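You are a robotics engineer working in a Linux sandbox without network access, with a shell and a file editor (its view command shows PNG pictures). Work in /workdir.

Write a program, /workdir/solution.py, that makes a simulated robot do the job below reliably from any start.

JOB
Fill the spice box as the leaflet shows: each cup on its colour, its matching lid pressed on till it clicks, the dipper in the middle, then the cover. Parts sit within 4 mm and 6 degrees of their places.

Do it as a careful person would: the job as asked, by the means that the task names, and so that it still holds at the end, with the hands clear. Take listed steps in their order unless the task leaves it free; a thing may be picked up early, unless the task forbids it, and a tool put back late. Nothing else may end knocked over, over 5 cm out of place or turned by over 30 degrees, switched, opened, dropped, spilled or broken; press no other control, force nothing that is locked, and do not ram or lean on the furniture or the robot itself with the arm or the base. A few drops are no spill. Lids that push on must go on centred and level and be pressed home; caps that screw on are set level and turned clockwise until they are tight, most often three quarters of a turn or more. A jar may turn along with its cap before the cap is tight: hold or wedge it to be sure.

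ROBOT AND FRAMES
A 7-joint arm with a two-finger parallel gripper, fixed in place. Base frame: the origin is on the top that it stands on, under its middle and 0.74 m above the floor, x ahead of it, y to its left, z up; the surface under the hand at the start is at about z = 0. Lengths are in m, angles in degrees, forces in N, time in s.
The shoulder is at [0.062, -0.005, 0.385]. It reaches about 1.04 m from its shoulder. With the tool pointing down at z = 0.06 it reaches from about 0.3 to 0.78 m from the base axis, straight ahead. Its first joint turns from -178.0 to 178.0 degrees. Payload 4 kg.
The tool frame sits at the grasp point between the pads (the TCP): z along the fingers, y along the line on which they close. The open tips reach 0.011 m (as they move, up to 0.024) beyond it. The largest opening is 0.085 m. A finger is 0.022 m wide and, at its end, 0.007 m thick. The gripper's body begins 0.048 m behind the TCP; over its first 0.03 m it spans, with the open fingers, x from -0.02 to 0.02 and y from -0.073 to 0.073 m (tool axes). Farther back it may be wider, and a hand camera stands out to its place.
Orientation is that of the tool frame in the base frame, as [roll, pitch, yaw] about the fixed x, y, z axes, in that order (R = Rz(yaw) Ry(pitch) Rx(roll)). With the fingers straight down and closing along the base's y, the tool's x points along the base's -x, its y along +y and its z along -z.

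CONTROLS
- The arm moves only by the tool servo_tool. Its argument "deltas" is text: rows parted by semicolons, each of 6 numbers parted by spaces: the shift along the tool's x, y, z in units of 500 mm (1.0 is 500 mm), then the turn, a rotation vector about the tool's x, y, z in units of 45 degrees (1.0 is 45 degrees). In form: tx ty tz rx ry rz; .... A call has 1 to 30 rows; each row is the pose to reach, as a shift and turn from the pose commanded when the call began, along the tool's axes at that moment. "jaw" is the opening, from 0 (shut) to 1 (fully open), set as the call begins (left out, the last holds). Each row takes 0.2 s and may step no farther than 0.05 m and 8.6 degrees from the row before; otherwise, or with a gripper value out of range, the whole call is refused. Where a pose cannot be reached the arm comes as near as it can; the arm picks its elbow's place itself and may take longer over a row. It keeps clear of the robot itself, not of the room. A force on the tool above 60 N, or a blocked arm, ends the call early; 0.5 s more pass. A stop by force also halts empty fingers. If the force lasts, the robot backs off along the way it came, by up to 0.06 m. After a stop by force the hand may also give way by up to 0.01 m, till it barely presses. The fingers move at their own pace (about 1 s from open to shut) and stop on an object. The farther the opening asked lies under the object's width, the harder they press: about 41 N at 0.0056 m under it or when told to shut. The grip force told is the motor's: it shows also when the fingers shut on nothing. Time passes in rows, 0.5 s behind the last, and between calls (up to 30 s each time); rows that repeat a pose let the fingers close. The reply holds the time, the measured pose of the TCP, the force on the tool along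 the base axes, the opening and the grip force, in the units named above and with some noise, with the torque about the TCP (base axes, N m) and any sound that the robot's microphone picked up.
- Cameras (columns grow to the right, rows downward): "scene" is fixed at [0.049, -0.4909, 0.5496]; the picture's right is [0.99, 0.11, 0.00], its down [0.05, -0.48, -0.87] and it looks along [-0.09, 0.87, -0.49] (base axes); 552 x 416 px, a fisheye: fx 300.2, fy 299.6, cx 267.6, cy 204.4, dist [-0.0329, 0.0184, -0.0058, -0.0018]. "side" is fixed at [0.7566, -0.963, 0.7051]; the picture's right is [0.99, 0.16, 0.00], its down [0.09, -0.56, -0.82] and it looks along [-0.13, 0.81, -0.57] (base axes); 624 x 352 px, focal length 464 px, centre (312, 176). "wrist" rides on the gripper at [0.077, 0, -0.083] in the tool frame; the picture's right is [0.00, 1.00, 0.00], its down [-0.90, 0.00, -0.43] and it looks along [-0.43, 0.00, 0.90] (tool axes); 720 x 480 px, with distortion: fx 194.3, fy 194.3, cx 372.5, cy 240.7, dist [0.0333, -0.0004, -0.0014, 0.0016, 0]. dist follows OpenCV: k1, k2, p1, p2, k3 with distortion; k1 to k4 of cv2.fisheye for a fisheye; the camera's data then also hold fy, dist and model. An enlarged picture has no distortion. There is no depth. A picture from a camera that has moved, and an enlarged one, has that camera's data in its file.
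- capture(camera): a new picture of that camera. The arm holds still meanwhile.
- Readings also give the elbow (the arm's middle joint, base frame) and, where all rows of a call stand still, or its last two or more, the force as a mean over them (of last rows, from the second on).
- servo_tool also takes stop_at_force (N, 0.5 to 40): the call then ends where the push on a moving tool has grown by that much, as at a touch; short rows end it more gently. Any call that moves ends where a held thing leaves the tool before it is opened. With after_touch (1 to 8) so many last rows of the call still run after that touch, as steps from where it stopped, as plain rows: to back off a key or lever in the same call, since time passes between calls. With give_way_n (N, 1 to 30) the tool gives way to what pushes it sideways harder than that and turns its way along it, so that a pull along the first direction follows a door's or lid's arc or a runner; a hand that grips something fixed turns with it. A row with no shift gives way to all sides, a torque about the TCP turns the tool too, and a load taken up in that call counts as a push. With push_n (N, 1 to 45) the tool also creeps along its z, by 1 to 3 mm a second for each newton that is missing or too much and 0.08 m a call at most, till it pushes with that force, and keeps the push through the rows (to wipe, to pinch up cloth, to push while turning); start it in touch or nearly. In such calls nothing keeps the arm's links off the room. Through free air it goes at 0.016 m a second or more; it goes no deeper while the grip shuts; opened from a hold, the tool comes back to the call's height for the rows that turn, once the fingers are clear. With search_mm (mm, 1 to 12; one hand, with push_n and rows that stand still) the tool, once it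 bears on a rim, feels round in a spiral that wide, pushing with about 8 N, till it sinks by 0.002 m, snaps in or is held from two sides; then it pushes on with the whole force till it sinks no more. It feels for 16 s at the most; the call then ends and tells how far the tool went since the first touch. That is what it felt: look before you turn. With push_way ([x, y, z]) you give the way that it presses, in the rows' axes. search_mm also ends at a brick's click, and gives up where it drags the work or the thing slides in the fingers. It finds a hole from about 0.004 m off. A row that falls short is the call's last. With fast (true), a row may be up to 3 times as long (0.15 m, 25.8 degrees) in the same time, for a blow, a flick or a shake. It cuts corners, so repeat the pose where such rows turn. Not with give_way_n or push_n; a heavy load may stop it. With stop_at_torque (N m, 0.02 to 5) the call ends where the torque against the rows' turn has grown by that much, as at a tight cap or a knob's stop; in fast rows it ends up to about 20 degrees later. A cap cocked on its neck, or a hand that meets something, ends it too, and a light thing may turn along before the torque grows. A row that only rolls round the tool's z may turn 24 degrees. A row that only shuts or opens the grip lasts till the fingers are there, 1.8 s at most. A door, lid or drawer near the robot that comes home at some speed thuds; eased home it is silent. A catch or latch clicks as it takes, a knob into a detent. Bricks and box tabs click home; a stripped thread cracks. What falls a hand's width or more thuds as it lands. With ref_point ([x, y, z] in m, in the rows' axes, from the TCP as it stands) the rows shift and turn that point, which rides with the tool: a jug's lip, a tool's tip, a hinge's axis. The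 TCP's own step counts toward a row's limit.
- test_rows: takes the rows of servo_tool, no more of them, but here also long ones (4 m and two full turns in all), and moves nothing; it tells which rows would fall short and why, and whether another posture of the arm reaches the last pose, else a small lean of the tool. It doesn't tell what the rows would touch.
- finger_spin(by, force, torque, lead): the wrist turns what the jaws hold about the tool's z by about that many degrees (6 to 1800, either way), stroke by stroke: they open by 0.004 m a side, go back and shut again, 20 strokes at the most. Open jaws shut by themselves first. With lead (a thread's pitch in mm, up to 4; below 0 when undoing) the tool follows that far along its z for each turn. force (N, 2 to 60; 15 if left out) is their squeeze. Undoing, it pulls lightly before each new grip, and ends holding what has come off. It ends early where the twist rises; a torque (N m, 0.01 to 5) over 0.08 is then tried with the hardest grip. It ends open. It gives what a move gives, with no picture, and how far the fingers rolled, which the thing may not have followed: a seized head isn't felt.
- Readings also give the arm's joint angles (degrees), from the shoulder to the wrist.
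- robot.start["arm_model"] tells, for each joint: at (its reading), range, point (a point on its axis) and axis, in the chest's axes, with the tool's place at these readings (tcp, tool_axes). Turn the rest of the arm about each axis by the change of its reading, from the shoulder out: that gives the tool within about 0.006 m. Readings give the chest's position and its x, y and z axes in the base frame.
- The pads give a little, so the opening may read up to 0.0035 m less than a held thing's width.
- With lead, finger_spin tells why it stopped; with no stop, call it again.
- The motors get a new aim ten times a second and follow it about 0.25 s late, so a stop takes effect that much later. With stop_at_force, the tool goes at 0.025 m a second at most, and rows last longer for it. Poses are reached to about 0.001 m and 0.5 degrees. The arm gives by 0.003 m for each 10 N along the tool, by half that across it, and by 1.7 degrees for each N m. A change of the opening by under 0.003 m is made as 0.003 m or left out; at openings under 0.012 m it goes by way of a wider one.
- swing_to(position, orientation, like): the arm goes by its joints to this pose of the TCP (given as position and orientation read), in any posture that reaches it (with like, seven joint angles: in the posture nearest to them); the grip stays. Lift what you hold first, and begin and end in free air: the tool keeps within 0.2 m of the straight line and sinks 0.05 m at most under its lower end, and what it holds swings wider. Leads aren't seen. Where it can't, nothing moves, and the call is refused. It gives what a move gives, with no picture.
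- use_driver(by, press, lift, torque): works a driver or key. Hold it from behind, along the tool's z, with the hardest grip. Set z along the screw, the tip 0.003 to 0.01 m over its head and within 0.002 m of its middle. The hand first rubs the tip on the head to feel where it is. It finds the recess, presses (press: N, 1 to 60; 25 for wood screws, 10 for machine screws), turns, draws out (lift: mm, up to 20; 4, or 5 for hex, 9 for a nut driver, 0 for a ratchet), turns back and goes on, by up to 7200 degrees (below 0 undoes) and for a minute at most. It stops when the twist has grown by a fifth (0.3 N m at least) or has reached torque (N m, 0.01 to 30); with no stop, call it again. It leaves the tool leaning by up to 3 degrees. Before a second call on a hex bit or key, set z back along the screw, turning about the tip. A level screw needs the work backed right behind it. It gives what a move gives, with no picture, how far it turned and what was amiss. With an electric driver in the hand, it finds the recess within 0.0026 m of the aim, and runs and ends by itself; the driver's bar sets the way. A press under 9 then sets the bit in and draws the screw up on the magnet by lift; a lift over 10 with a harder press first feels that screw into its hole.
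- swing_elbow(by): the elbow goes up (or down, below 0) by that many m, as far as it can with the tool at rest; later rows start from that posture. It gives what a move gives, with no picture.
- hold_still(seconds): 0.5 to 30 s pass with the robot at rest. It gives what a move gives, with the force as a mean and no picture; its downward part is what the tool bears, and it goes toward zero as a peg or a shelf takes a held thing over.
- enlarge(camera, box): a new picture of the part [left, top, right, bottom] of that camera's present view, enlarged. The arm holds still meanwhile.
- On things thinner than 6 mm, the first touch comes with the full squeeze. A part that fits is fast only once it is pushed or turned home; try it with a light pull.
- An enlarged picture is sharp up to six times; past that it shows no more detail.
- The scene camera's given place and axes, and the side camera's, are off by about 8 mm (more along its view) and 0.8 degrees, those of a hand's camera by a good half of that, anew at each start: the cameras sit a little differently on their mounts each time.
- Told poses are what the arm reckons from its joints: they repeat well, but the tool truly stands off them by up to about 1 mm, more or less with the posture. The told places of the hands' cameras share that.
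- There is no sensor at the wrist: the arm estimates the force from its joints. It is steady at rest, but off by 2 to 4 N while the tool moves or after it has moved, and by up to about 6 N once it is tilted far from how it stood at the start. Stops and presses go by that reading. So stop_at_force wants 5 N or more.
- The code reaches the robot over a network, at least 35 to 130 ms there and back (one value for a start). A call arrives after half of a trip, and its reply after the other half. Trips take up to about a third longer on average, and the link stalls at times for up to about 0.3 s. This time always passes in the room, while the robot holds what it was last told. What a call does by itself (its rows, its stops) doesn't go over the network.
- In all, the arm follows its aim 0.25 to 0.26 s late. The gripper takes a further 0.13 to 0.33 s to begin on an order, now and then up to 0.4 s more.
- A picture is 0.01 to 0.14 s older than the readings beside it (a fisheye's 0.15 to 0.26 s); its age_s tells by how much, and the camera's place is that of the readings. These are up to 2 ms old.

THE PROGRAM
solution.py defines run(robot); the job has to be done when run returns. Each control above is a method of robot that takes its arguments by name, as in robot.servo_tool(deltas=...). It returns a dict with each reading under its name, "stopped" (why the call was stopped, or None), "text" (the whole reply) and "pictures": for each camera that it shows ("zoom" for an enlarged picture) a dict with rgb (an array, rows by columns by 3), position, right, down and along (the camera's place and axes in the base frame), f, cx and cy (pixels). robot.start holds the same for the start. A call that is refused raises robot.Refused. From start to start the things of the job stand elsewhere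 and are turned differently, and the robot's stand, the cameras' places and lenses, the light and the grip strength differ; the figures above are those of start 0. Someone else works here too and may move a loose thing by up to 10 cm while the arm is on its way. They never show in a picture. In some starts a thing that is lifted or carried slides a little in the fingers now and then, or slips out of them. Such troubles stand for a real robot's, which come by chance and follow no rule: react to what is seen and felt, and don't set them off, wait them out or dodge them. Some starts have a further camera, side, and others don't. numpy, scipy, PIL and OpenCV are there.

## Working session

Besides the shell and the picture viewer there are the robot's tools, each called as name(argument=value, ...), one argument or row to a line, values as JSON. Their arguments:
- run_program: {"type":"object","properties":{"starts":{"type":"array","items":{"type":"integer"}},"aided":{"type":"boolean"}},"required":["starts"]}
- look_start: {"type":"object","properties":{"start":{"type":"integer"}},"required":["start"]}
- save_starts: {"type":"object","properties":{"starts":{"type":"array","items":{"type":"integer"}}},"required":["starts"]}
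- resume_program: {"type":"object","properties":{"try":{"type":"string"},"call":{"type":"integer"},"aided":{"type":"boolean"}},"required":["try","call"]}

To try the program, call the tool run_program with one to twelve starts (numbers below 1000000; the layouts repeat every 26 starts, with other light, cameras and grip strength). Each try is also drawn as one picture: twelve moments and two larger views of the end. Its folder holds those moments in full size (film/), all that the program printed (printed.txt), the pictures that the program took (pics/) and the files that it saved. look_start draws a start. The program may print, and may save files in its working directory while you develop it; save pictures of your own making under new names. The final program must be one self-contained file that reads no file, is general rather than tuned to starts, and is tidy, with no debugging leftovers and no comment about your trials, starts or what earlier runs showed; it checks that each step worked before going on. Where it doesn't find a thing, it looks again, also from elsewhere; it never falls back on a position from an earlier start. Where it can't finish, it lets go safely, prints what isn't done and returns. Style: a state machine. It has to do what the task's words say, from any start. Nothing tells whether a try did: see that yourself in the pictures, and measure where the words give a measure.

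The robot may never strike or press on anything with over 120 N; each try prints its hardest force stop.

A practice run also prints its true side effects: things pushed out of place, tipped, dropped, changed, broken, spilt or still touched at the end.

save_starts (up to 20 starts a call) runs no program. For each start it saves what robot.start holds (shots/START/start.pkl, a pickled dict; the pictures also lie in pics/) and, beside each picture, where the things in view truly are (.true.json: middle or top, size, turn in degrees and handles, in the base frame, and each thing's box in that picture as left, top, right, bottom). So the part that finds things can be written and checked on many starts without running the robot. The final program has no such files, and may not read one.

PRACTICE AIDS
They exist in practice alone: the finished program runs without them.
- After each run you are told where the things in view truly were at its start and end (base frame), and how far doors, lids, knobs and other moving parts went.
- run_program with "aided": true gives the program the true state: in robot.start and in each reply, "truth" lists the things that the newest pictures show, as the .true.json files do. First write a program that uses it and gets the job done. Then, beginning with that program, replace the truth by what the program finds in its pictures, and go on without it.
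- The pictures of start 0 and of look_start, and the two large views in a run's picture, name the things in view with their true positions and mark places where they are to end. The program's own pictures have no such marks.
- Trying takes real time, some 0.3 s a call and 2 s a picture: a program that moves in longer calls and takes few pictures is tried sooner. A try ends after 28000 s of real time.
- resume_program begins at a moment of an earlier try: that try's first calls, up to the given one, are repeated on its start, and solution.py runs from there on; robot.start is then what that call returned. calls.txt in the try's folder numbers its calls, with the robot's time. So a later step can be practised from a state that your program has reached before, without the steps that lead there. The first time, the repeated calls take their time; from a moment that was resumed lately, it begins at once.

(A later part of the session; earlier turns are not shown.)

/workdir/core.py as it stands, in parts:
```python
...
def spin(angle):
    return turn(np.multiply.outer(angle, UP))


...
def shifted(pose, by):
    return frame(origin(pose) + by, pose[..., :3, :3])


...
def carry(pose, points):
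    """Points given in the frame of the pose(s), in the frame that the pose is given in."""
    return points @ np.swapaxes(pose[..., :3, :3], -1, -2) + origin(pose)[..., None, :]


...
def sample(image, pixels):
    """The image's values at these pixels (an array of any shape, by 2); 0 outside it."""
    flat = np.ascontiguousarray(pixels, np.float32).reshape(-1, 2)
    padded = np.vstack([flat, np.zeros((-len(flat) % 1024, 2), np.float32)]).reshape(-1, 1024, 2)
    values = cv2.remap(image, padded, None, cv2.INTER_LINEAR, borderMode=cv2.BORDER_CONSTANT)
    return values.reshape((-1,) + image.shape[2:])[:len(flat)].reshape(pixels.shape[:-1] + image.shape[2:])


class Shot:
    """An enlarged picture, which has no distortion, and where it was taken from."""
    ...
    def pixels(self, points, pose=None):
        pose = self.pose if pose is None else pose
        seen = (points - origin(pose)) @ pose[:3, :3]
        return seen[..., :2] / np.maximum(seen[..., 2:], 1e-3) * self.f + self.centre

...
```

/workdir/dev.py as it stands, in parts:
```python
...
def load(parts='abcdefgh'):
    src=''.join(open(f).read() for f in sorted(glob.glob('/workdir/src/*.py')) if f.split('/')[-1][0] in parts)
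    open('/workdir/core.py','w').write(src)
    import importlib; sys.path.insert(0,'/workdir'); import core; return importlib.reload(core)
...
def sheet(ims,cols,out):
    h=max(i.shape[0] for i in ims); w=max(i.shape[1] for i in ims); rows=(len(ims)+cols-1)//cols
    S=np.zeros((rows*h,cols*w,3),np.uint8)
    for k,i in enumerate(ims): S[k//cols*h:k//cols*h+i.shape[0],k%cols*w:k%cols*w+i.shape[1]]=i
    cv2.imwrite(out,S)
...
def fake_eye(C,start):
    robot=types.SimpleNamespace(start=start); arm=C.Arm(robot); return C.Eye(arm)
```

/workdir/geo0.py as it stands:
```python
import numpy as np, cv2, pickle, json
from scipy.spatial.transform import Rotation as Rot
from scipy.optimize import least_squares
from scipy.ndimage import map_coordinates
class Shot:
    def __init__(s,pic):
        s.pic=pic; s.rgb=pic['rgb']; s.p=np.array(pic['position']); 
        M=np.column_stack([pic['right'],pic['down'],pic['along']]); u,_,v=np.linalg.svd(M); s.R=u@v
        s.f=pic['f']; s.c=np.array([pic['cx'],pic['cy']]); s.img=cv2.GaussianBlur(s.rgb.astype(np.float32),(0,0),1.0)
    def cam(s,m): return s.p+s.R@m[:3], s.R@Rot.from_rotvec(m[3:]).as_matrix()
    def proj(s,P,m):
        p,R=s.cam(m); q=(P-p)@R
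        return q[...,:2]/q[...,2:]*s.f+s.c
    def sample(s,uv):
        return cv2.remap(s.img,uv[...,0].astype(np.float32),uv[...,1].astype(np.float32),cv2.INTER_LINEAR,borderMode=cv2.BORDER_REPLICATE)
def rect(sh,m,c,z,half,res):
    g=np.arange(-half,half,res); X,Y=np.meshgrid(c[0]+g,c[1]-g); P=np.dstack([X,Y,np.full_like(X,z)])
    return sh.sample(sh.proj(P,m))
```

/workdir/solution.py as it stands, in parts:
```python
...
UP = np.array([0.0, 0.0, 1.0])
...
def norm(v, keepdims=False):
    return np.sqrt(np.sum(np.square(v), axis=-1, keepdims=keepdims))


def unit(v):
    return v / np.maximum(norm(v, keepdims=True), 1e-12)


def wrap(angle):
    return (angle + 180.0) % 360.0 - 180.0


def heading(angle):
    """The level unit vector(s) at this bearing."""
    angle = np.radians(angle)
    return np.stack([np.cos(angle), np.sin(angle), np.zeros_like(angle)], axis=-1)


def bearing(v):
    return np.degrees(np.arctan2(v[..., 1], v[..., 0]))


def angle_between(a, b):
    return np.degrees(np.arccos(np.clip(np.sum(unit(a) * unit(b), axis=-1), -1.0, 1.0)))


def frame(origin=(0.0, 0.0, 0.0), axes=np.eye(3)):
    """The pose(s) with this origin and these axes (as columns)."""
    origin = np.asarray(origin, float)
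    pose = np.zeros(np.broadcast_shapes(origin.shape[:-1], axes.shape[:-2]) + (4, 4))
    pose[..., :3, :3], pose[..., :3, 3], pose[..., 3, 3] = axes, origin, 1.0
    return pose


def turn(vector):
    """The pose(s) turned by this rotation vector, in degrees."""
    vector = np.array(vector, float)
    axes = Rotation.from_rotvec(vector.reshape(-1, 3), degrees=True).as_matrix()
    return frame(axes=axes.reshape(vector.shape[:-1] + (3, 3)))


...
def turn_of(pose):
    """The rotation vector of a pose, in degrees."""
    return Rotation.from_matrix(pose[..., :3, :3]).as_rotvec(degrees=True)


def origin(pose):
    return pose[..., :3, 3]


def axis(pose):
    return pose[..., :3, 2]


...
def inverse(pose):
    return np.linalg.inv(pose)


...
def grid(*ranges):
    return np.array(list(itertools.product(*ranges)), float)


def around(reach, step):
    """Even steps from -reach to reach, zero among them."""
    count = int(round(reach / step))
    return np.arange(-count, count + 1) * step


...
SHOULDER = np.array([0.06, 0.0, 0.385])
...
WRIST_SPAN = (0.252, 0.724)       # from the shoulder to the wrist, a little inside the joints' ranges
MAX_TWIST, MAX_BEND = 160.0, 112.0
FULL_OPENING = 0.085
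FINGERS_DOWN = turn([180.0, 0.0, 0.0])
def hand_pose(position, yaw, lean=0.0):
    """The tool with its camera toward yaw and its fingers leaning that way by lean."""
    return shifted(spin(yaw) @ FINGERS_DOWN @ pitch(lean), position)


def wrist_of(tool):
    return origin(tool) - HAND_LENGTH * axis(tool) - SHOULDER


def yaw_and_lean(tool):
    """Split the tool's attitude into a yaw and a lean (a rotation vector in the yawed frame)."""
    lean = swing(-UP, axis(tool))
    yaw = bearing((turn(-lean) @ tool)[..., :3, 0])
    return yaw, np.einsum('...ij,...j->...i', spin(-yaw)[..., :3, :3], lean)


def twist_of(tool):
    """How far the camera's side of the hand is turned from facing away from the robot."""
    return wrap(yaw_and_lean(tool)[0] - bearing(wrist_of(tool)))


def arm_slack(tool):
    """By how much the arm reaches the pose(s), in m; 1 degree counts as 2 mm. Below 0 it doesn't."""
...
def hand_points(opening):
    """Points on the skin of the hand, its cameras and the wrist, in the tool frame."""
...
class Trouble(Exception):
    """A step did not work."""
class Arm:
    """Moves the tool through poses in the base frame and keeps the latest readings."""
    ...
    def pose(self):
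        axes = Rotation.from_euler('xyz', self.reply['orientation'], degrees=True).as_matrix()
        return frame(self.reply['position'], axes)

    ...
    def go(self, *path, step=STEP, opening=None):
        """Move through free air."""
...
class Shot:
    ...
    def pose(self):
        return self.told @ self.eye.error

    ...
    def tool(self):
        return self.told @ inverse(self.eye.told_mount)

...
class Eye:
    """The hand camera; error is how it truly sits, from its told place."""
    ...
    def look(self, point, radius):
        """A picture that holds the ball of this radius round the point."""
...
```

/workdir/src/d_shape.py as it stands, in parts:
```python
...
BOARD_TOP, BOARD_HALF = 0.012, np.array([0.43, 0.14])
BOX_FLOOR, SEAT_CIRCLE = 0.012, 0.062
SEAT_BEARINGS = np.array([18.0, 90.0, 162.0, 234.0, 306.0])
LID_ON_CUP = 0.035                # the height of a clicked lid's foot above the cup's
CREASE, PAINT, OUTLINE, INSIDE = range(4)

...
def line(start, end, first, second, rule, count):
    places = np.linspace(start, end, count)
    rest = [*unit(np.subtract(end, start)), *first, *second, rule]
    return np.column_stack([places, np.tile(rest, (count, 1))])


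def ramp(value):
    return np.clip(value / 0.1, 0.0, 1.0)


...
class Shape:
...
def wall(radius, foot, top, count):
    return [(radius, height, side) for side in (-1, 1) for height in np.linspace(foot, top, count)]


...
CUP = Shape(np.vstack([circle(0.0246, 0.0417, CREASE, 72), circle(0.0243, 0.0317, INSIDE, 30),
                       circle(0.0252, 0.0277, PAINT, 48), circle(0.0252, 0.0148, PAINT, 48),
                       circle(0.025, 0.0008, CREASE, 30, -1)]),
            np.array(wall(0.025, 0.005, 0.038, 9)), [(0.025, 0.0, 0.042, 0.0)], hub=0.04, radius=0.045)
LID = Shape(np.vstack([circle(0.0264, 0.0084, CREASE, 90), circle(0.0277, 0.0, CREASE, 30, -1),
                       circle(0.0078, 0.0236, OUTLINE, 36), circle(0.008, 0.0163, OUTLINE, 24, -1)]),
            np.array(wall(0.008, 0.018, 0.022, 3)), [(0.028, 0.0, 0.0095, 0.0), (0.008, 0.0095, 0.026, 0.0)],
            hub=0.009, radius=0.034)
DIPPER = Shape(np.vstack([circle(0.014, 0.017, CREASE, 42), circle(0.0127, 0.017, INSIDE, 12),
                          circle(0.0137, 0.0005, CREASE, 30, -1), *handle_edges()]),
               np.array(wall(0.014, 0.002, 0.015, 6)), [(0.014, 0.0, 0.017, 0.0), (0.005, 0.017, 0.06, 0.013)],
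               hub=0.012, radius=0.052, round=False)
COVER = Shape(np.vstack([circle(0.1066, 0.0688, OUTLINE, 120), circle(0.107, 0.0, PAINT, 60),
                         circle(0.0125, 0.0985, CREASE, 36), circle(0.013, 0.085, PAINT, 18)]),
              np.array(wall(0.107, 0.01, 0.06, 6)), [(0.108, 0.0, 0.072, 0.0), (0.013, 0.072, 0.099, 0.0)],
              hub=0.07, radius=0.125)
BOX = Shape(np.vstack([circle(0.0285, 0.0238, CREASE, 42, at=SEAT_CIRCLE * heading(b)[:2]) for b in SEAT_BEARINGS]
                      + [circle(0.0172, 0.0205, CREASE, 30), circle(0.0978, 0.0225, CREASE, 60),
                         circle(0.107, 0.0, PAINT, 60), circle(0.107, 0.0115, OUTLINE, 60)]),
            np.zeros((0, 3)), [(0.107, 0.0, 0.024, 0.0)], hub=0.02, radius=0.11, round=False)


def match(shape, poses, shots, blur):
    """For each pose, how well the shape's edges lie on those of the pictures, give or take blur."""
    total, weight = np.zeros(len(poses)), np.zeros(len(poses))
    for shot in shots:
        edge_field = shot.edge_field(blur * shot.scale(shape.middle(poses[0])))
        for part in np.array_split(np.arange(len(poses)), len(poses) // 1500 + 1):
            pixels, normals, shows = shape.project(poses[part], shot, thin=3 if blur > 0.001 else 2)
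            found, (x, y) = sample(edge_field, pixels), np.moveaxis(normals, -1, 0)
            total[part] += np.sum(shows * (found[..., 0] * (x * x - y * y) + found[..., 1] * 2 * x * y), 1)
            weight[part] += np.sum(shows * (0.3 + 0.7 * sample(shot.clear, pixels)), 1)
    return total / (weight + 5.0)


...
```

```bash
cd /workdir; cat dev.py t1.py m1.py mont.py; head -c 3000 lay.txt
```

```text
import numpy as np,cv2,pickle,glob,types,time,sys
def load(parts='abcdefgh'):
    src=''.join(open(f).read() for f in sorted(glob.glob('/workdir/src/*.py')) if f.split('/')[-1][0] in parts)
    open('/workdir/core.py','w').write(src)
    import importlib; sys.path.insert(0,'/workdir'); import core; return importlib.reload(core)
def draw(C,shot,items,crop=None,size=None):
    im=shot.rgb[...,::-1].copy(); k=1
    if crop is not None:
        c=shot.pixels(crop[0]); h=crop[1]*shot.scale(crop[0]); k=size/(2*h)
        M=np.array([[k,0,size/2-k*c[0]],[0,k,size/2-k*c[1]]]); im=cv2.warpAffine(im,M,(size,size),flags=cv2.INTER_CUBIC)
    else: M=np.array([[1,0,0],[0,1,0.]])
    for shape,pose,col in items:
        px,n,w=(a[0] for a in shape.project(pose[None],shot)); cl=C.sample(shot.clear,px)
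        for p,ww,c in zip(px@M[:,:2].T+M[:,2],w,cl):
            if ww>0.3 and np.abs(p).max()<3000: cv2.circle(im,(int(p[0]*16),int(p[1]*16)),16,col if c>0.99 else (128,128,128),-1,cv2.LINE_AA,4)
    return im
def sheet(ims,cols,out):
    h=max(i.shape[0] for i in ims); w=max(i.shape[1] for i in ims); rows=(len(ims)+cols-1)//cols
    S=np.zeros((rows*h,cols*w,3),np.uint8)
    for k,i in enumerate(ims): S[k//cols*h:k//cols*h+i.shape[0],k%cols*w:k%cols*w+i.shape[1]]=i
    cv2.imwrite(out,S)
def label(im,t): cv2.putText(im,t,(3,14),0,0.45,(0,0,0),3); cv2.putText(im,t,(3,14),0,0.45,(0,255,255),1); return im
def fake_eye(C,start):
    robot=types.SimpleNamespace(start=start); arm=C.Arm(robot); return C.Eye(arm)
from dev import *
C=load('abcd'); np.set_printoptions(precision=4,suppress=True,legacy='1.25')
eye=fake_eye(C,pickle.load(open('shots/4/start.pkl','rb'))); m=np.load('m4.npy')
eye.error=C.shifted(C.turn(np.degrees(m[3:])),m[:3]); eye.calibrated=True
log=pickle.load(open('runs/006_start4/log.pkl','rb')); ims=[]
for name,shape,c,yaw in [('salt cup',C.CUP,[0.649,0.115],0),('chilli cup',C.CUP,[0.804,0.216],0),('yellow knobbed lid',C.LID,[0.647,0.223],0),('green knobbed lid',C.LID,[0.586,0.161],0),('brass dipper',C.DIPPER,[0.714,0.333],99),('spice box cover',C.COVER,[0.227,-0.204],0),('spice box',C.BOX,[0.406,-0.022],-135)]:
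    S=[C.Shot(eye,r['pictures']['zoom'],0.085) for r in log if isinstance(r['what'],str) and r['what']==name]
    true=C.shifted(C.spin(yaw),[*c,0.012])
    for sub in [S]+[[s] for s in S[:3]]:
        t=time.time()
        g=C.grid(C.around(0.009,0.003),C.around(0.009,0.003),[-0.004,0.004],[0],[0],[0])+[0.002,-0.001,0,3,-4,0]
        fr=C.freedoms(turns=(1,1,0 if shape.round else 1))
        p=C.search(shape,C.nudged(shape,true,g),sub,fr,0.002); t1=time.time()-t
        p,q=C.refine(shape,p,sub,fr)
        print(name,len(sub),((shape.middle(p)-shape.middle(true))*1000).round(1),'tilt %.1f yaw %.1f q %.2f  t %.2f %.2f'%(C.tilt(p),C.bearing(p[:3,0]),q,t1,time.time()-t-t1),round(sub[0].faint,1))
        if len(sub)>1: ims+=[draw(C,s,[(shape,p,(255,0,255))],(shape.middle(p),shape.radius*1.1),400) for s in S[:3][::2]]+([draw(C,S[1],[(shape,p,(255,0,255))],(shape.middle(p),shape.radius*1.1),400)] if shape is C.DIPPER else [])
sheet(ims,5,'v/a.png')
from geo0 import *
log=pickle.load(open('runs/006_start4/log.pkl','rb'))
S=[Shot(r['pictures']['zoom']) for r in log if isinstance(r['what'],str) and r['what']=='spice box']
c=np.array([0.406,-0.022]); m=np.zeros(6); z=0.025
res=0.0003; half=0.12
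# planar tracks of label corners
for it in range(3):
    R=[cv2.cvtColor(rect(s,m,c,z,half,res),cv2.COLOR_RGB2GRAY) for s in S]
    obs=[]
    ref=2
    for k in range(5):
      a=np.radians(-135+18+72*k)
      for off in(-0.009,0.009):
        q=0.064*np.array([np.cos(a),np.sin(a)])+off*np.array([np.cos(np.radians(-135)),np.sin(np.radians(-135))])
        u=int((q[0]+half)/res); v=int((half-q[1])/res); h=28; L=45 if it==0 else 6
        T=R[ref][v-h:v+h+1,u-h:u+h+1]
        for i,im in enumerate(R):
            cc=cv2.matchTemplate(im[v-h-L:v+h+L+1,u-h-L:u+h+L+1],T,cv2.TM_CCOEFF_NORMED)
            y,x=np.unravel_index(cc.argmax(),cc.shape)
            if cc.max()<0.75 or min(x,y)==0 or max(x,y)==2*L: continue
            dx=(cc[y,x-1]-cc[y,x+1])/(2*(cc[y,x-1]-2*cc[y,x]+cc[y,x+1])); dy=(cc[y-1,x]-cc[y+1,x])/(2*(cc[y-1,x]-2*cc[y,x]+cc[y+1,x]))
            P=np.array([c[0]-half+(u+x-L+dx)*res,c[1]+half-(v+y-L+dy)*res,z])
            obs.append((i,2*k+(off>0),S[i].proj(P,m),P))
    P0=np.array([np.mean([o[3][:2] for o in obs if o[1]==j],0) for j in range(10)])
    def f(x): return np.concatenate([S[i].proj(np.r_[x[7+2*j:9+2*j],x[6]],x[:6])-uv for i,j,uv,_ in obs])
    r=least_squares(f,np.r_[m,z,P0.ravel()],loss='soft_l1',x_scale=0.001); m=r.x[:6]; z=r.x[6]
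    print(len(obs),np.sqrt(np.mean(r.fun**2)),m[:3]*1000,np.degrees(m[3:]),z)
np.save('m4.npy',m)
ims=[rect(s,m,c,0.036,half,res) for s in S]; ims.append(np.mean(ims,0))
cv2.imwrite('v/a.png',cv2.resize(np.vstack([np.hstack(ims[:3]),np.hstack(ims[3:])]),None,fx=.75,fy=.75)[...,::-1])
import sys,cv2,numpy as np,glob
# mont.py out cols width files...
out,cols,w=sys.argv[1],int(sys.argv[2]),int(sys.argv[3]); fs=sys.argv[4:]
h=int(w*2/3); ims=[]
for f in fs:
    im=cv2.imread(f); s=min(w/im.shape[1],h/im.shape[0]); im=cv2.resize(im,None,fx=s,fy=s,interpolation=cv2.INTER_AREA if s<1 else cv2.INTER_CUBIC)
    c=np.zeros((h,w,3),np.uint8); c[:min(h,im.shape[0]),:min(w,im.shape[1])]=im[:h,:w]; cv2.putText(c,f.split('/')[-1][:-4],(4,16),0,0.5,(0,255,255),1); ims.append(c)
while len(ims)%cols: ims.append(np.zeros((h,w,3),np.uint8))
cv2.imwrite(out,np.vstack([np.hstack(ims[i:i+cols]) for i in range(0,len(ims),cols)]))
--- 0 [0.5405, -0.0548, 0.333] ['scene', 'wrist', 'side'] 15
   spice box          [0.532, -0.201, 0.024] r=0.569 yaw -132.0 tilt 0 z [0.012, 0.036] 
   spice box cover    [0.844, -0.371, 0.062] r=0.922 yaw 133.0 tilt 0 z [0.012, 0.111] 
   black knobbed lid  [0.215, 0.03, 0.025] r=0.217 yaw -71.0 tilt 0 z [0.012, 0.038] 
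   spice box leaflet  [0.692, 0.112, 0.133] r=0.701 yaw -48.0 tilt 0 z [0.0, 0.265] 
   pale work board    [0.547, -0.12, 0.006] r=0.560 yaw -45.0 tilt 0 z [0.0, 0.012] 
--- 1 [0.3737, 0.3533, 0.3135] ['scene', 'wrist', 'side'] 13
   spice box          [0.296, -0.054, 0.024] r=0.301 yaw -46.0 tilt 0 z [0.012, 0.036] 
   chilli cup         [0.803, 0.187, 0.021] r=0.824 yaw 43.0 tilt 0 z [0.0, 0.042] 
   spice box cover    [0.163, -0.264, 0.062] r=0.310 yaw 45.0 tilt 0 z [0.012, 0.111] 
--- 2 [0.238, 0.3695, 0.2682] ['scene', 'wrist', 'side'] 13
   spice box          [0.414, -0.014, 0.024] r=0.414 yaw -135.0 tilt 0 z [0.012, 0.036] 
   turmeric cup       [0.381, 0.18, 0.027] r=0.421 yaw -112.0 tilt 18 z [-0.003, 0.058] 
   cardamom cup       [0.825, 0.234, 0.033] r=0.858 yaw -8.0 tilt 0 z [0.012, 0.054] 
   brass dipper       [0.809, 0.334, 0.03] r=0.875 yaw -84.0 tilt 0 z [0.0, 0.06] 
   spice box cover    [0.233, -0.194, 0.062] r=0.303 yaw 45.0 tilt 0 z [0.012, 0.111] 
   black knobbed lid  [0.604, 0.392, 0.021] r=0.720 yaw -141.0 tilt 19 z [-0.001, 0.043] 
--- 3 [0.5116, 0.1228, 0.3014] ['scene', 'wrist', 'side'] 15
   spice box          [0.367, -0.047, 0.024] r=0.370 yaw -141.0 tilt 0 z [0.012, 0.036] 
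   spice box cover    [0.186, -0.255, 0.062] r=0.316 yaw -59.0 tilt 0 z [0.012, 0.111] 
   yellow knobbed lid [0.784, 0.35, 0.013] r=0.859 yaw -36.0 tilt 0 z [0.0, 0.026] 
   pale work board    [0.424, 0.025, 0.006] r=0.425 yaw -134.0 tilt 0 z [0.0, 0.012] 
   spice box leaflet  [0.651, -0.174, 0.133] r=0.674 yaw -135.0 tilt 0 z [0.0, 0.265] 
--- 4 [0.5134, -0.1774, 0.3499] ['scene', 'wrist', 'side'] 15
   spice box          [0.406, -0.022, 0.024] r=0.407 yaw -135.0 tilt 0 z [0.012, 0.036] 
   chilli cup         [0.804, 0.216, 0.033] r=0.833 yaw -63.0 tilt 0 z [0.012, 0.054] 
   turmeric cup       [0.304, 0.107, 0.027] r=0.322 yaw -129.0 tilt 17 z [-0.001, 0.055] 
   cardamom cup       [0.813, 0.332, 0.021] r=0.878 yaw 171.0 tilt 0 z [0.0, 0.042] 
   brass dipper       [0.714, 0.333, 0.042] r=0.788 yaw 99.0 tilt 0 z [0.012, 0.072] 
   spice box cover    [0.227, -0.204, 0.062] r=0.305 yaw 45.0 tilt 0 z [0.012, 0.111] 
   spice box leaflet  [0.633, -0.175, 0.133] r=0.657 yaw -135.0 tilt 0 z [0.0, 0.265] 
   pale work board    [0.437, 0.01, 0.006] r=0.437 yaw -135.0 tilt 0 z [0.0, 0.012] 
--- 5 [0.5098, 0.1887, 0.2765] ['scene', 'wrist', 'side'] 15
   spice box          [0.414, -0.013, 0.024] r=0.414 yaw -135.0 tilt 0 z [0.012, 0.036] 
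   turmeric cup       [0.367, 0.17, 0.027] r=0.404 yaw -45.0 tilt 17 z [0.0, 0.055] 
   cardamom cup       [0.82, 0.152, 0.021] r=0.834 yaw -138.0 tilt 0 z [0.0, 0.042] 
   spice box cover    [0.171,
```

```bash
cd /workdir; ls runs/008_start0 runs/008_start0/pics | head -70; python mont.py v/a.png 4 480 $(ls runs/008_start0/pics/*zoom*.png | head -18)
```

```text
runs/008_start0:
calls.txt
film
film.png
pics
printed.txt
solution.py
survey.pkl

runs/008_start0/pics:
000_scene.json
000_scene.png
000_side.json
000_side.png
000_wrist.json
000_wrist.png
004_zoom.json
004_zoom.png
005_zoom.json
005_zoom.png
007_zoom.json
007_zoom.png
008_zoom.json
008_zoom.png
010_zoom.json
010_zoom.png
011_zoom.json
011_zoom.png
014_zoom.json
014_zoom.png
015_zoom.json
015_zoom.png
017_zoom.json
017_zoom.png
018_zoom.json
018_zoom.png
021_zoom.json
021_zoom.png
022_zoom.json
022_zoom.png
024_zoom.json
024_zoom.png
025_zoom.json
025_zoom.png
028_zoom.json
028_zoom.png
029_zoom.json
029_zoom.png
031_zoom.json
031_zoom.png
032_zoom.json
032_zoom.png
```

View /workdir/v/a.png

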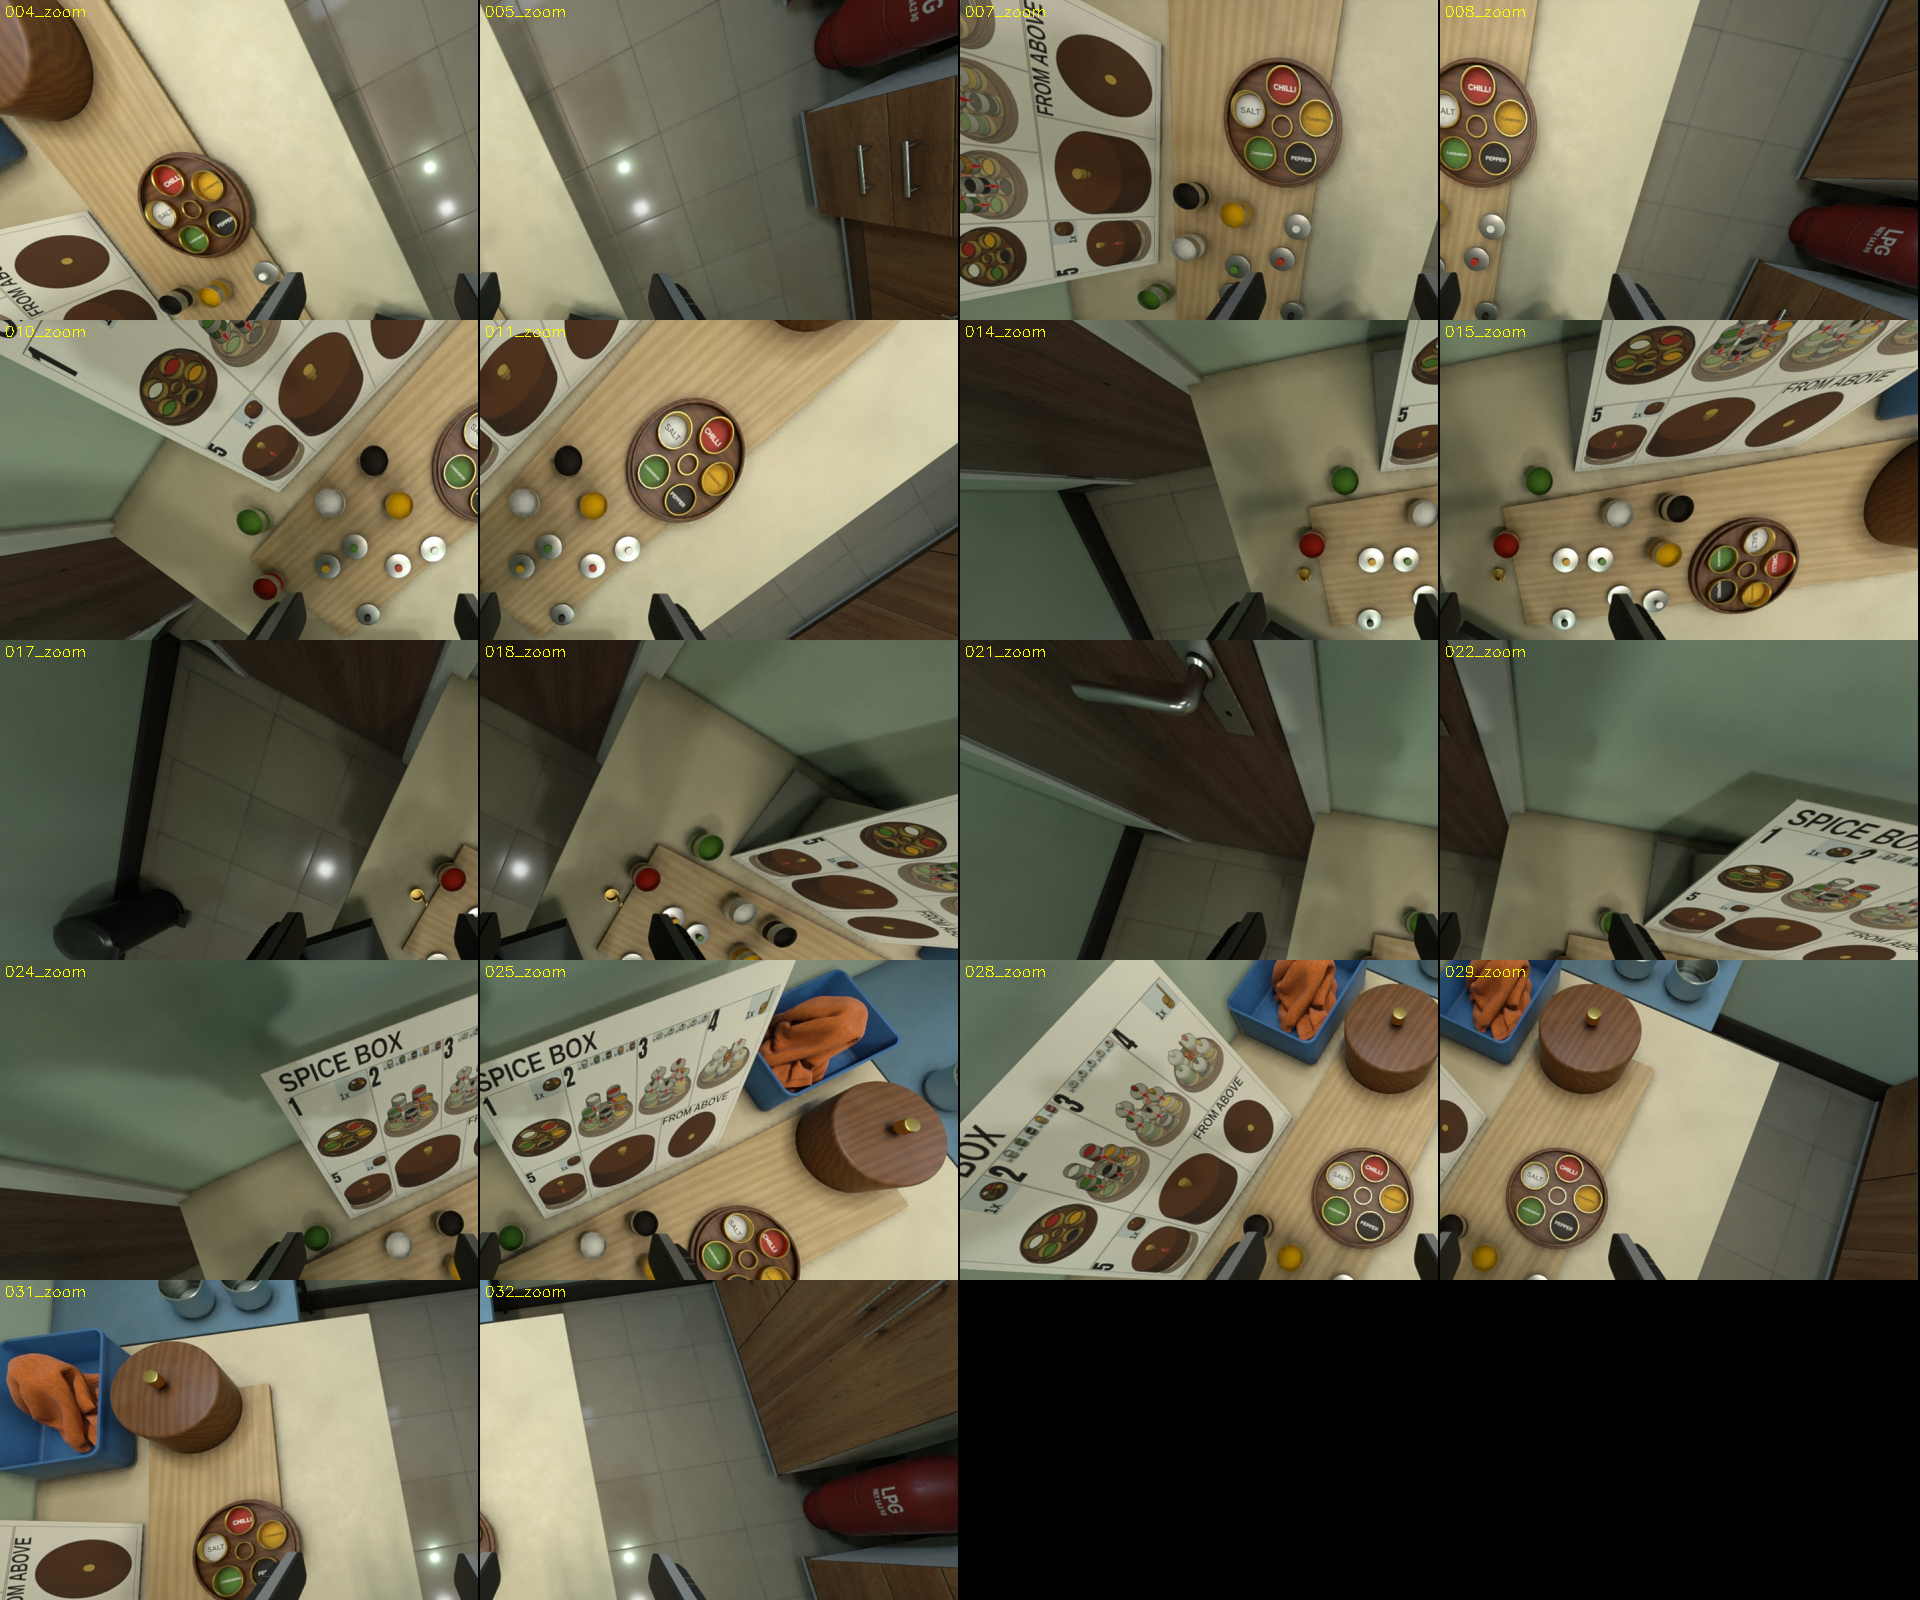

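```bash
cd /workdir; cat > lay2.py <<'E'
import json,glob,numpy as np
ALL={}
for s in range(26):
    T={}
    for f in glob.glob(f'shots/{s}/pics/*.true.json'):
        d=json.load(open(f)); d=d if isinstance(d,list) else d.get('things',d)
        for t in d: T[t['name']]=t
    ALL[s]=T
if __name__=='__main__':
  print(ALL[4].keys()); print(ALL[4]['spice box leaflet'])
  for s,T in ALL.items():
    b=T.get('pale work board'); l=T.get('spice box leaflet'); x=T.get('spice box'); c=T.get('spice box cover')
    def rel(t):
        if t is None or b is None: return None
        a=np.radians(b['yaw']); R=np.array([[np.cos(a),np.sin(a)],[-np.sin(a),np.cos(a)]])
        return (R@(np.array(t['centre'][:2])-b['centre'][:2])).round(3).tolist(), round(t['yaw']-b['yaw'])
    print(s,len(T),'board',b and (b['centre'][:2],b['yaw']),'leaf',rel(l),'box',rel(x),'cover',rel(c),'base',rel(dict(centre=[0,0],yaw=0)))
E
python lay2.py
```

```text
dict_keys(['spice box', 'chilli cup', 'turmeric cup', 'pepper cup', 'cardamom cup', 'salt cup', 'brass dipper', 'spice box cover', 'red knobbed lid', 'yellow knobbed lid', 'black knobbed lid', 'green knobbed lid', 'white knobbed lid', 'spice box leaflet', 'pale work board'])
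{'name': 'spice box leaflet', 'centre': [0.633, -0.175, 0.133], 'size': [0.42, 0.193, 0.265], 'yaw': -135.0, 'tilt': 0, 'foot_top_z': [0.0, 0.265], 'box': [80, 48, 214, 207]}
0 15 board ([0.547, -0.12], -45.0) leaf ([-0.062, 0.267], -3) box ([0.047, -0.068], -87) cover ([0.387, 0.033], 178) base ([-0.472, -0.302], 45)
1 13 board None leaf None box None cover None base None
2 13 board None leaf None box None cover None base None
3 15 board ([0.424, 0.025], -134.0) leaf ([-0.015, 0.302], -1) box ([0.091, 0.009], -7) cover ([0.367, 0.023], 75) base ([0.313, -0.288], 134)
4 15 board ([0.437, 0.01], -135.0) leaf ([-0.008, 0.269], 0) box ([0.045, 0.001], 0) cover ([0.3, 0.003], 180) base ([0.316, -0.302], 135)
5 15 board ([0.445, 0.018], -135.0) leaf ([0.013, 0.26], -2) box ([0.044, -0.0], 0) cover ([0.399, 0.011], 191) base ([0.327, -0.302], 135)
6 16 board None leaf None box None cover None base None
7 14 board ([0.418, -0.005], -134.0) leaf None box ([0.045, -0.0], 0) cover ([0.3, -0.002], 180) base ([0.287, -0.304], 134)
8 16 board ([0.387, -0.037], -135.0) leaf ([-0.003, 0.266], -2) box ([0.037, -0.078], -3) cover ([0.366, 0.037], 182) base ([0.247, -0.3], 135)
9 14 board ([0.328, -0.302], 180.0) leaf None box ([0.051, 0.032], -92) cover ([0.3, 0.0], -180) base ([0.328, -0.302], -180)
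10 13 board None leaf None box None cover None base None
11 15 board ([0.41, -0.017], -135.0) leaf ([0.008, 0.262], -2) box ([0.045, 0.0], 0) cover ([0.3, 0.0], 180) base ([0.278, -0.302], 135)
12 14 board ([0.436, 0.009], -135.0) leaf None box ([0.045, 0.0], 0) cover ([0.3, -0.0], 180) base ([0.315, -0.302], 135)
13 15 board ([0.41, -0.017], -135.0) leaf ([-0.001, 0.271], 0) box ([0.045, 0.0], 0) cover ([0.3, 0.0], 180) base ([0.278, -0.302], 135)
14 15 board ([0.287, 0.241], -91.0) leaf ([0.037, 0.286], -2) box ([0.045, -0.0], 0) cover ([0.3, -0.001], 180) base ([0.246, -0.283], 91)
15 15 board ([0.284, 0.244], -92.0) leaf ([-0.005, 0.285], 0) box ([0.045, 0.001], 0) cover ([0.299, 0.002], 180) base ([0.254, -0.275], 92)
16 16 board ([0.41, -0.017], -135.0) leaf ([-0.057, 0.273], 0) box ([0.078, -0.008], 192) cover ([0.361, 0.029], 263) base ([0.278, -0.302], 135)
17 13 board None leaf None box None cover None base None
18 15 board ([0.444, 0.019], -134.0) leaf ([0.044, 0.273], 2) box ([0.043, -0.039], 94) cover ([0.301, -0.002], 180) base ([0.322, -0.306], 134)
19 14 board ([0.302, 0.328], -90.0) leaf None box ([0.045, -0.0], 0) cover ([0.3, -0.0], 180) base ([0.328, -0.302], 90)
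20 13 board None leaf None box None cover None base None
21 16 board ([0.41, -0.017], -135.0) leaf ([0.0, 0.276], 2) box ([0.043, -0.097], 190) cover ([0.3, 0.0], 180) base ([0.278, -0.302], 135)
22 15 board ([0.445, 0.018], -135.0) leaf ([0.003, 0.269], -2) box ([0.047, -0.023], 165) cover ([0.3, -0.0], 180) base ([0.327, -0.302], 135)
23 16 board ([0.285, 0.308], -90.0) leaf ([-0.051, 0.29], 0) box ([0.045, -0.0], 0) cover ([0.386, 0.006], 226) base ([0.308, -0.285], 90)
24 15 board ([0.375, -0.052], -135.0) leaf ([-0.016, 0.267], -1) box ([0.05, -0.029], 284) cover ([0.3, -0.0], 180) base ([0.228, -0.302], 135)
25 16 board ([0.371, -0.039], -137.0) leaf ([-0.051, 0.277], 3) box ([0.041, -0.016], 97) cover ([0.301, 0.001], 180) base ([0.245, -0.282], 137)
```

```bash
cd /workdir; df -h . | tail -1; cat > t2.py <<'E'
from dev import *
C=load('abcd'); np.set_printoptions(precision=4,suppress=True,legacy='1.25')
D=pickle.load(open('data/s0.pkl','rb')); eye=fake_eye(C,D['start'])
S=[C.Shot(eye,r['pic'],0.085) for r in D['log']]
L=C.shifted(C.spin(-48.),[0.692,0.112,0])
def face(sh,lean,y0=-0.0965,res=0.0008):
    u=np.arange(-0.25,0.25,res); v=np.arange(0.36,-0.03,-res); U,V=np.meshgrid(u,v)
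    P=np.stack([U,y0+V*np.sin(np.radians(lean)),V*np.cos(np.radians(lean))],-1)
    return C.sample(sh.rgb,sh.pixels(C.carry(L,P.reshape(-1,3)).reshape(P.shape)))
for lean in (20,25,28,30,32,35):
  for y0 in (-0.1,-0.0965,-0.09):
    A=[face(S[i],lean,y0).astype(float).mean(-1) for i in (13,14,12)]
    m=(A[0]>0)&(A[1]>0); m[:90]=0; m[-50:]=0; m[:,:60]=0; m[:,-60:]=0
    print(lean,y0,round(np.corrcoef(A[0][m],A[1][m])[0,1],3),end=' | ')
  print()
sheet([face(S[i],30)[...,::-1] for i in (13,14,7)],3,'v/a.png')
E
python t2.py
```

```text
/dev/vda        252G  1.7G   80G   3% /
20 -0.1 0.351 | 20 -0.0965 0.423 | 20 -0.09 0.539 | 
25 -0.1 0.576 | 25 -0.0965 0.653 | 25 -0.09 0.763 | 
28 -0.1 0.743 | 28 -0.0965 0.807 | 28 -0.09 0.855 | 
30 -0.1 0.834 | 30 -0.0965 0.872 | 30 -0.09 0.806 | 
32 -0.1 0.841 | 32 -0.0965 0.81 | 32 -0.09 0.72 | 
35 -0.1 0.745 | 35 -0.0965 0.708 | 35 -0.09 0.621 | 
```

View /workdir/v/a.png

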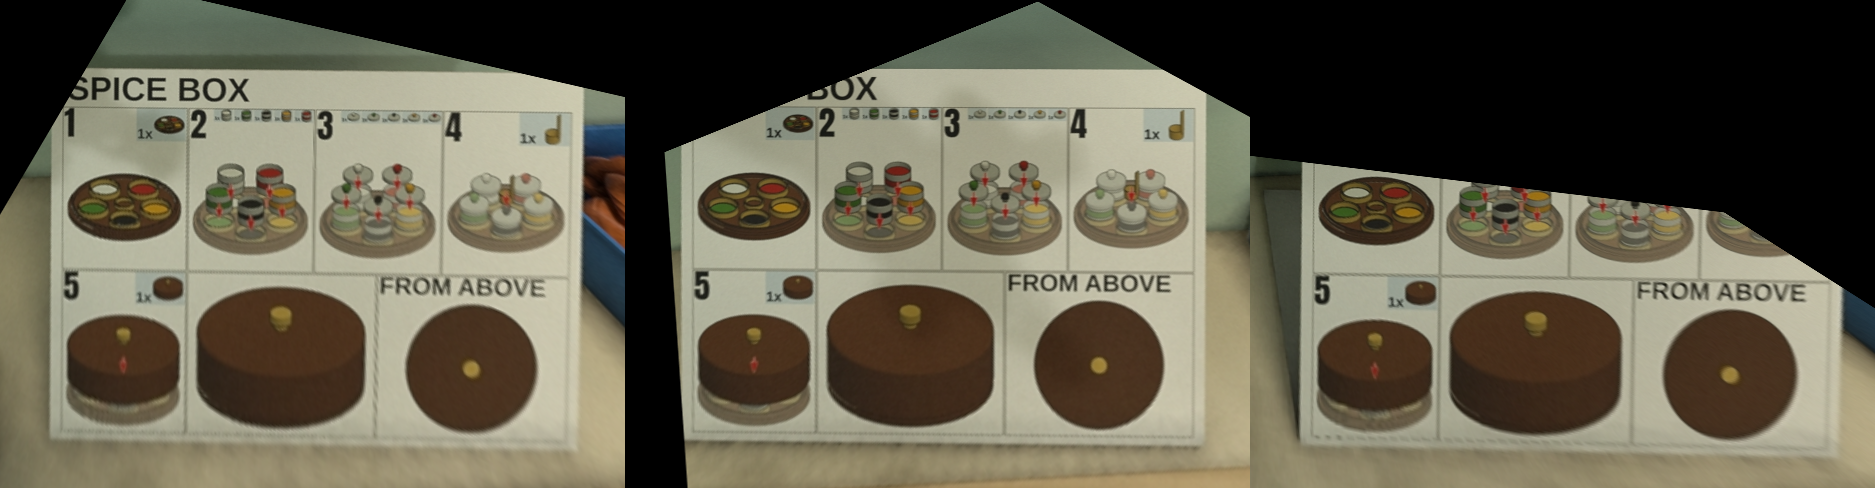

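```bash
cd /workdir; python - <<'E'
import re
s=open('src/d_shape.py').read()
s=s.replace('''def match(shape, poses, shots, blur):''','''BOARD = Shape(panel(frame([0.0, 0.0, BOARD_TOP]), *BOARD_HALF), np.zeros((0, 3)), [], hub=BOARD_TOP, radius=0.45,
              round=False)
LEAFLET = Shape(panel(LEAFLET_FACE, *LEAFLET_HALF), np.zeros((0, 3)), [], hub=0.13, radius=0.26, round=False)


def match(shape, poses, shots, blur):''').replace('''radius=0.11, round=False)


BOARD''','''radius=0.11, round=False)
BOARD''')
s=s.replace('''def ramp(value):''','''def panel(pose, half_x, half_y):
    """The four edges of a rectangle round the origin of the pose."""
    corners = carry(pose, np.array([(1, 1, 0), (-1, 1, 0), (-1, -1, 0), (1, -1, 0)]) * [half_x, half_y, 0.0])
    return np.vstack([line(a, b, axis(pose), UP, PAINT, 45) for a, b in zip(corners, np.roll(corners, 1, 0))])


def ramp(value):''')
s=s.replace('''BOX_FLOOR, SEAT''','''LEAFLET_FACE, LEAFLET_HALF = shifted(turn([60.0, 0.0, 0.0]), [0.0, -0.019, 0.134]), np.array([0.21, 0.15])
BOX_FLOOR, SEAT''',1)
open('src/d_shape.py','w').write(s)
E
cat > src/e_room.py <<'E'
# ---------------------------------------------------------------------------------------------
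# The room, and moving in it
# ---------------------------------------------------------------------------------------------

ROBOT_PLATE = (np.array([0.018, 0.04, 0.0]), np.array([0.11, 0.18, 0.1]))   # its middle and half sizes
WALL_BEHIND_BOARD = 0.35          # from the board's middle line
FAR = 0.05                        # gaps are not measured beyond this


@dataclass(eq=False)
class Thing:
    name: str
    shape: Shape
    colour: int = None
    pose: np.ndarray = None       # None while it isn't known where it is
    placed: bool = False
    tries: int = 0

    @property
    def middle(self):
        return self.shape.middle(self.pose)


def beyond(*gaps):
    """The signed distance from a body, given the signed distances from its sides."""
    gaps = np.stack(gaps, axis=-1)
    return norm(np.maximum(gaps, 0.0)) + np.minimum(gaps.max(-1), 0.0)


def block_gap(points, middle, half):
    return beyond(*np.moveaxis(np.abs(points - middle) - half, -1, 0))


def cylinder_gap(points, radius, foot, top, shift):
    return beyond(np.hypot(points[..., 0] - shift, points[..., 1]) - radius,
                  np.abs(points[..., 2] - (foot + top) / 2) - (top - foot) / 2)


class Room:
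    """What is known to stand where. The board's and the leaflet's y point away from the robot."""

    def __init__(self):
        self.board, self.leaflet = Thing('board', BOARD), Thing('leaflet', LEAFLET)
        self.box, self.cover = Thing('box', BOX), Thing('cover', COVER)
        self.cups = [Thing(f'{name} cup', CUP, colour) for colour, name in enumerate(COLOUR_NAMES)]
        self.lids = [Thing(f'{name} lid', LID, colour) for colour, name in enumerate(COLOUR_NAMES)]
        self.dipper = Thing('dipper', DIPPER)
        self.parts = self.cups + self.lids + [self.dipper, self.cover]

    def known(self, but=None):
        return [thing for thing in [self.box] + self.parts if thing.pose is not None and thing is not but]

    def level_at(self, point):
        """The height of what a thing at this point stands on."""
        inside = np.all(np.abs(carry(inverse(self.board.pose), point[None])[0, :2]) < BOARD_HALF)
        return BOARD_TOP if inside else 0.0

    def fixed_gap(self, points):
        """How far points are from the robot's own base, the leaflet and the wall."""
        gaps = [block_gap(points, *ROBOT_PLATE), cylinder_gap(points, 0.06, 0.0, 0.46, SHOULDER[0])]
        if self.board.pose is not None:
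            gaps.append(WALL_BEHIND_BOARD - carry(inverse(self.board.pose), points)[:, 1])
        if self.leaflet.pose is not None:
            x, y, z = carry(inverse(self.leaflet.pose @ LEAFLET_FACE), points).T
            top = (LEAFLET_FACE @ [0.0, LEAFLET_HALF[1], 0.0, 1.0])[2]
            gaps.append(beyond(np.abs(x) - LEAFLET_HALF[0], z, points[:, 2] - top) - 0.006)
        return np.minimum.reduce(gaps)

    def gap(self, points, but=None):
        """How far points are from everything known, up to FAR."""
        flat = points.reshape(-1, 3)
        gap = np.minimum(np.minimum(self.fixed_gap(flat), flat[:, 2]), FAR)
        low = np.flatnonzero(flat[:, 2] < 0.12 + FAR)
        if self.board.pose is not None:
            local = carry(inverse(self.board.pose), flat[low])
            gap[low] = np.minimum(gap[low], block_gap(local, 0.0, [*BOARD_HALF, BOARD_TOP]))
        for thing in self.known(but):
            near = low[norm(flat[low] - thing.middle) < thing.shape.radius + FAR]
            local = carry(inverse(thing.pose), flat[near])
            for solid in thing.shape.solids:
                gap[near] = np.minimum(gap[near], cylinder_gap(local, *solid))
        return gap.reshape(points.shape[:-1])

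    def clearance(self, tools, points, but=None):
        """For each pose of the tool, the least gap of these points that ride with it."""
        return self.gap(carry(tools, points), but).min(-1)


def strain(tools):
    """A cost for poses that the arm holds with little to spare; endless where it can't."""
    slack, twist = arm_slack(tools), np.abs(twist_of(tools))
    cost = (twist / 110.0) ** 2 + (angle_between(axis(tools), -UP) / 22.0) ** 2 + 2 * np.exp(-slack / 0.012)
    return np.where((slack < 0) | (twist > MAX_TWIST), np.inf, cost)


def crowding(gap, least):
    """A cost for coming this close to something; endless under the least gap."""
    return np.where(gap < least, np.inf, 3 * np.exp(-np.maximum(gap - least, 0.0) / 0.007))


def travel(start, tools):
    """A cost for the way from one pose to others."""
    return norm(origin(tools) - origin(start)) + np.abs(twist_of(tools) - twist_of(start)) / 250.0


def sweep(start, twist, goal, lift):
    """Poses that lead round the robot's base from start to goal, higher by lift on the way."""
    def coordinates(tool, twist):
        out = origin(tool) - SHOULDER
        twist += wrap(bearing(wrist_of(tool)) - bearing(out))
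        return np.array([bearing(out), norm(out[:2]), tool[2, 3], twist, *yaw_and_lean(tool)[1]])

    a, b = coordinates(start, twist), coordinates(goal, twist_of(goal))
    change = b - a
    count = int(max((norm(origin(goal) - origin(start)) + 2 * lift) / 0.025, abs(change[0] + change[3]) / 7.0,
                    norm(change[4:]) / 7.0)) + 1
    part = np.arange(1, count + 1) / count
    way = a + np.outer(part, change)
    way[:, 2] += lift * np.minimum(1.0, 4 * np.minimum(part, 1 - part))
    places = heading(way[:, 0]) * way[:, 1:2] + np.outer(way[:, 2], UP) + SHOULDER * [1, 1, 0]
    path = shifted(spin(way[:, 0] + way[:, 3]) @ turn(way[:, 4:]) @ FINGERS_DOWN, places)
    wrist = wrist_of(path)
    span = np.clip(norm(wrist), *WRIST_SPAN)
    reach = np.sqrt(np.maximum(span ** 2 - wrist[:, 2] ** 2, 0.2 ** 2)) - norm(wrist[:, :2])
    return shifted(path, heading(bearing(wrist)) * reach[:, None])


def route(room, start, twist, goal, points, but=None):
    """The lowest sweep that keeps these points clear, and else the clearest."""
    enough = min(0.02, *room.clearance(np.array([start, goal]), points, but)) - 0.002
    paths = []
    for lift in (0.0, 0.03, 0.06, 0.1, 0.15):
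        path = sweep(start, twist, goal, lift)
        paths.append((room.clearance(path, points, but).min(), lift, path))
        if paths[-1][0] >= enough:
            return path
    gap, _, path = max(paths)
    if gap < min(enough, 0.004):
        raise Trouble('there is no clear way')
    return path


def viewpoint(room, eye, start, point, distance, seen_from=()):
    """A pose from which the camera looks down on the point, unlike the poses it was seen from."""
    twist, lean = grid(around(150, 15), np.arange(-20, 56, 12)).T
    tools = hand_pose(np.zeros(3), bearing(point - SHOULDER) + twist, lean)
    sight = tools[:, :3, :3] @ unit(axis(eye.mount) + UP)
    tools = shifted(tools, point - distance * sight - tools[:, :3, :3] @ origin(eye.mount))
    cost = strain(tools) + travel(start, tools) + (angle_between(sight, -UP) / 25.0) ** 2
    for other in seen_from:
        cost += 4 * np.exp(-(angle_between(sight, point - origin(other @ eye.mount)) / 15.0) ** 2)
        cost += 3 * np.exp(-(norm(turn_of(inverse(other) @ tools)) / 60.0) ** 2)
    cost += crowding(room.clearance(tools, hand_points(FULL_OPENING)), 0.025)
    line_of_sight = point - sight[:, None] * np.linspace(0.08, distance, 8)[:, None]
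    cost += crowding(room.gap(line_of_sight).min(-1), -0.02)
    if np.isinf(cost.min()):
        raise Trouble('there is no place to look from')
    return tools[np.argmin(cost)]


E
sed -i "s/^CREASE, PAINT, OUTLINE, INSIDE = range(4)/COLOUR_NAMES = ('yellow', 'red', 'white', 'green', 'black')     # in the order of the seats\nCREASE, PAINT, OUTLINE, INSIDE = range(4)/" src/d_shape.py
cat > src/z_collect.py <<'E'
import pickle,time
def tpose(t):
    return shifted(spin(t['yaw']),[*t['centre'][:2],t['foot_top_z'][0]])
def run(robot):
    T={}; log=[]; t0=time.time(); enl=robot.enlarge
    class R:
        def __getattr__(s,k): return getattr(robot,k)
        def enlarge(s,**k):
            z=enl(**k); log.append(dict(pic=z['pictures']['zoom'],opening=arm.opening,what=what))
            for t in z.get('truth') or []: T[t['name']]=t
            return z
    arm=Arm(R()); eye=Eye(arm); room=Room(); low=[1,0]
    def move(goal):
        arm.go(*route(room,arm.aim,arm.twist,goal,hand_points(arm.opening))); low[0]=min(low[0],arm.reply['elbow'][2])
    for t in robot.start['truth']: T[t['name']]=t
    try:
        side=1 if arm.pose[1,3]>0 else -1; what='over'
        for a in (80,27,-27,-80):
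            move(hand_pose(heading(a*side)*0.36+[0.06,0,0.35],a*side,15)); eye.enlarge([0,0,720,480])
        room.box.pose=tpose(T['spice box']); room.cover.pose=tpose(T['spice box cover'])
        room.board.pose=tpose(T['pale work board']); room.leaflet.pose=tpose(T['spice box leaflet'])
        seen=[]; what='cal'
        for i in range(5):
            move(viewpoint(room,eye,arm.aim,room.box.middle,0.27,seen)); seen.append(arm.aim); eye.look(room.box.middle,0.125)
        print([ (round(float(twist_of(s))),round(float(yaw_and_lean(s)[1][1]))) for s in seen])
        what='tile'
        for x,y in((-0.14,-0.12),(-0.14,0.1),(-0.4,0.1),(-0.4,-0.12)):
            p=carry(room.board.pose,np.array([[x,y,0.02]]))[0]
            move(viewpoint(room,eye,arm.aim,p,0.38)); eye.look(p,0.19)
    finally:
        print('elbow',low[0],round(time.time()-t0))
        start={k:v for k,v in robot.start.items()}; start['pictures']={'wrist':start['pictures']['wrist']}
        pickle.dump(dict(start=start,log=log,truth=T),open('survey.pkl','wb'))
E
cat src/[a-e]_*.py src/z_collect.py > solution.py; python -c "import solution"
```

```text
(no output)
```

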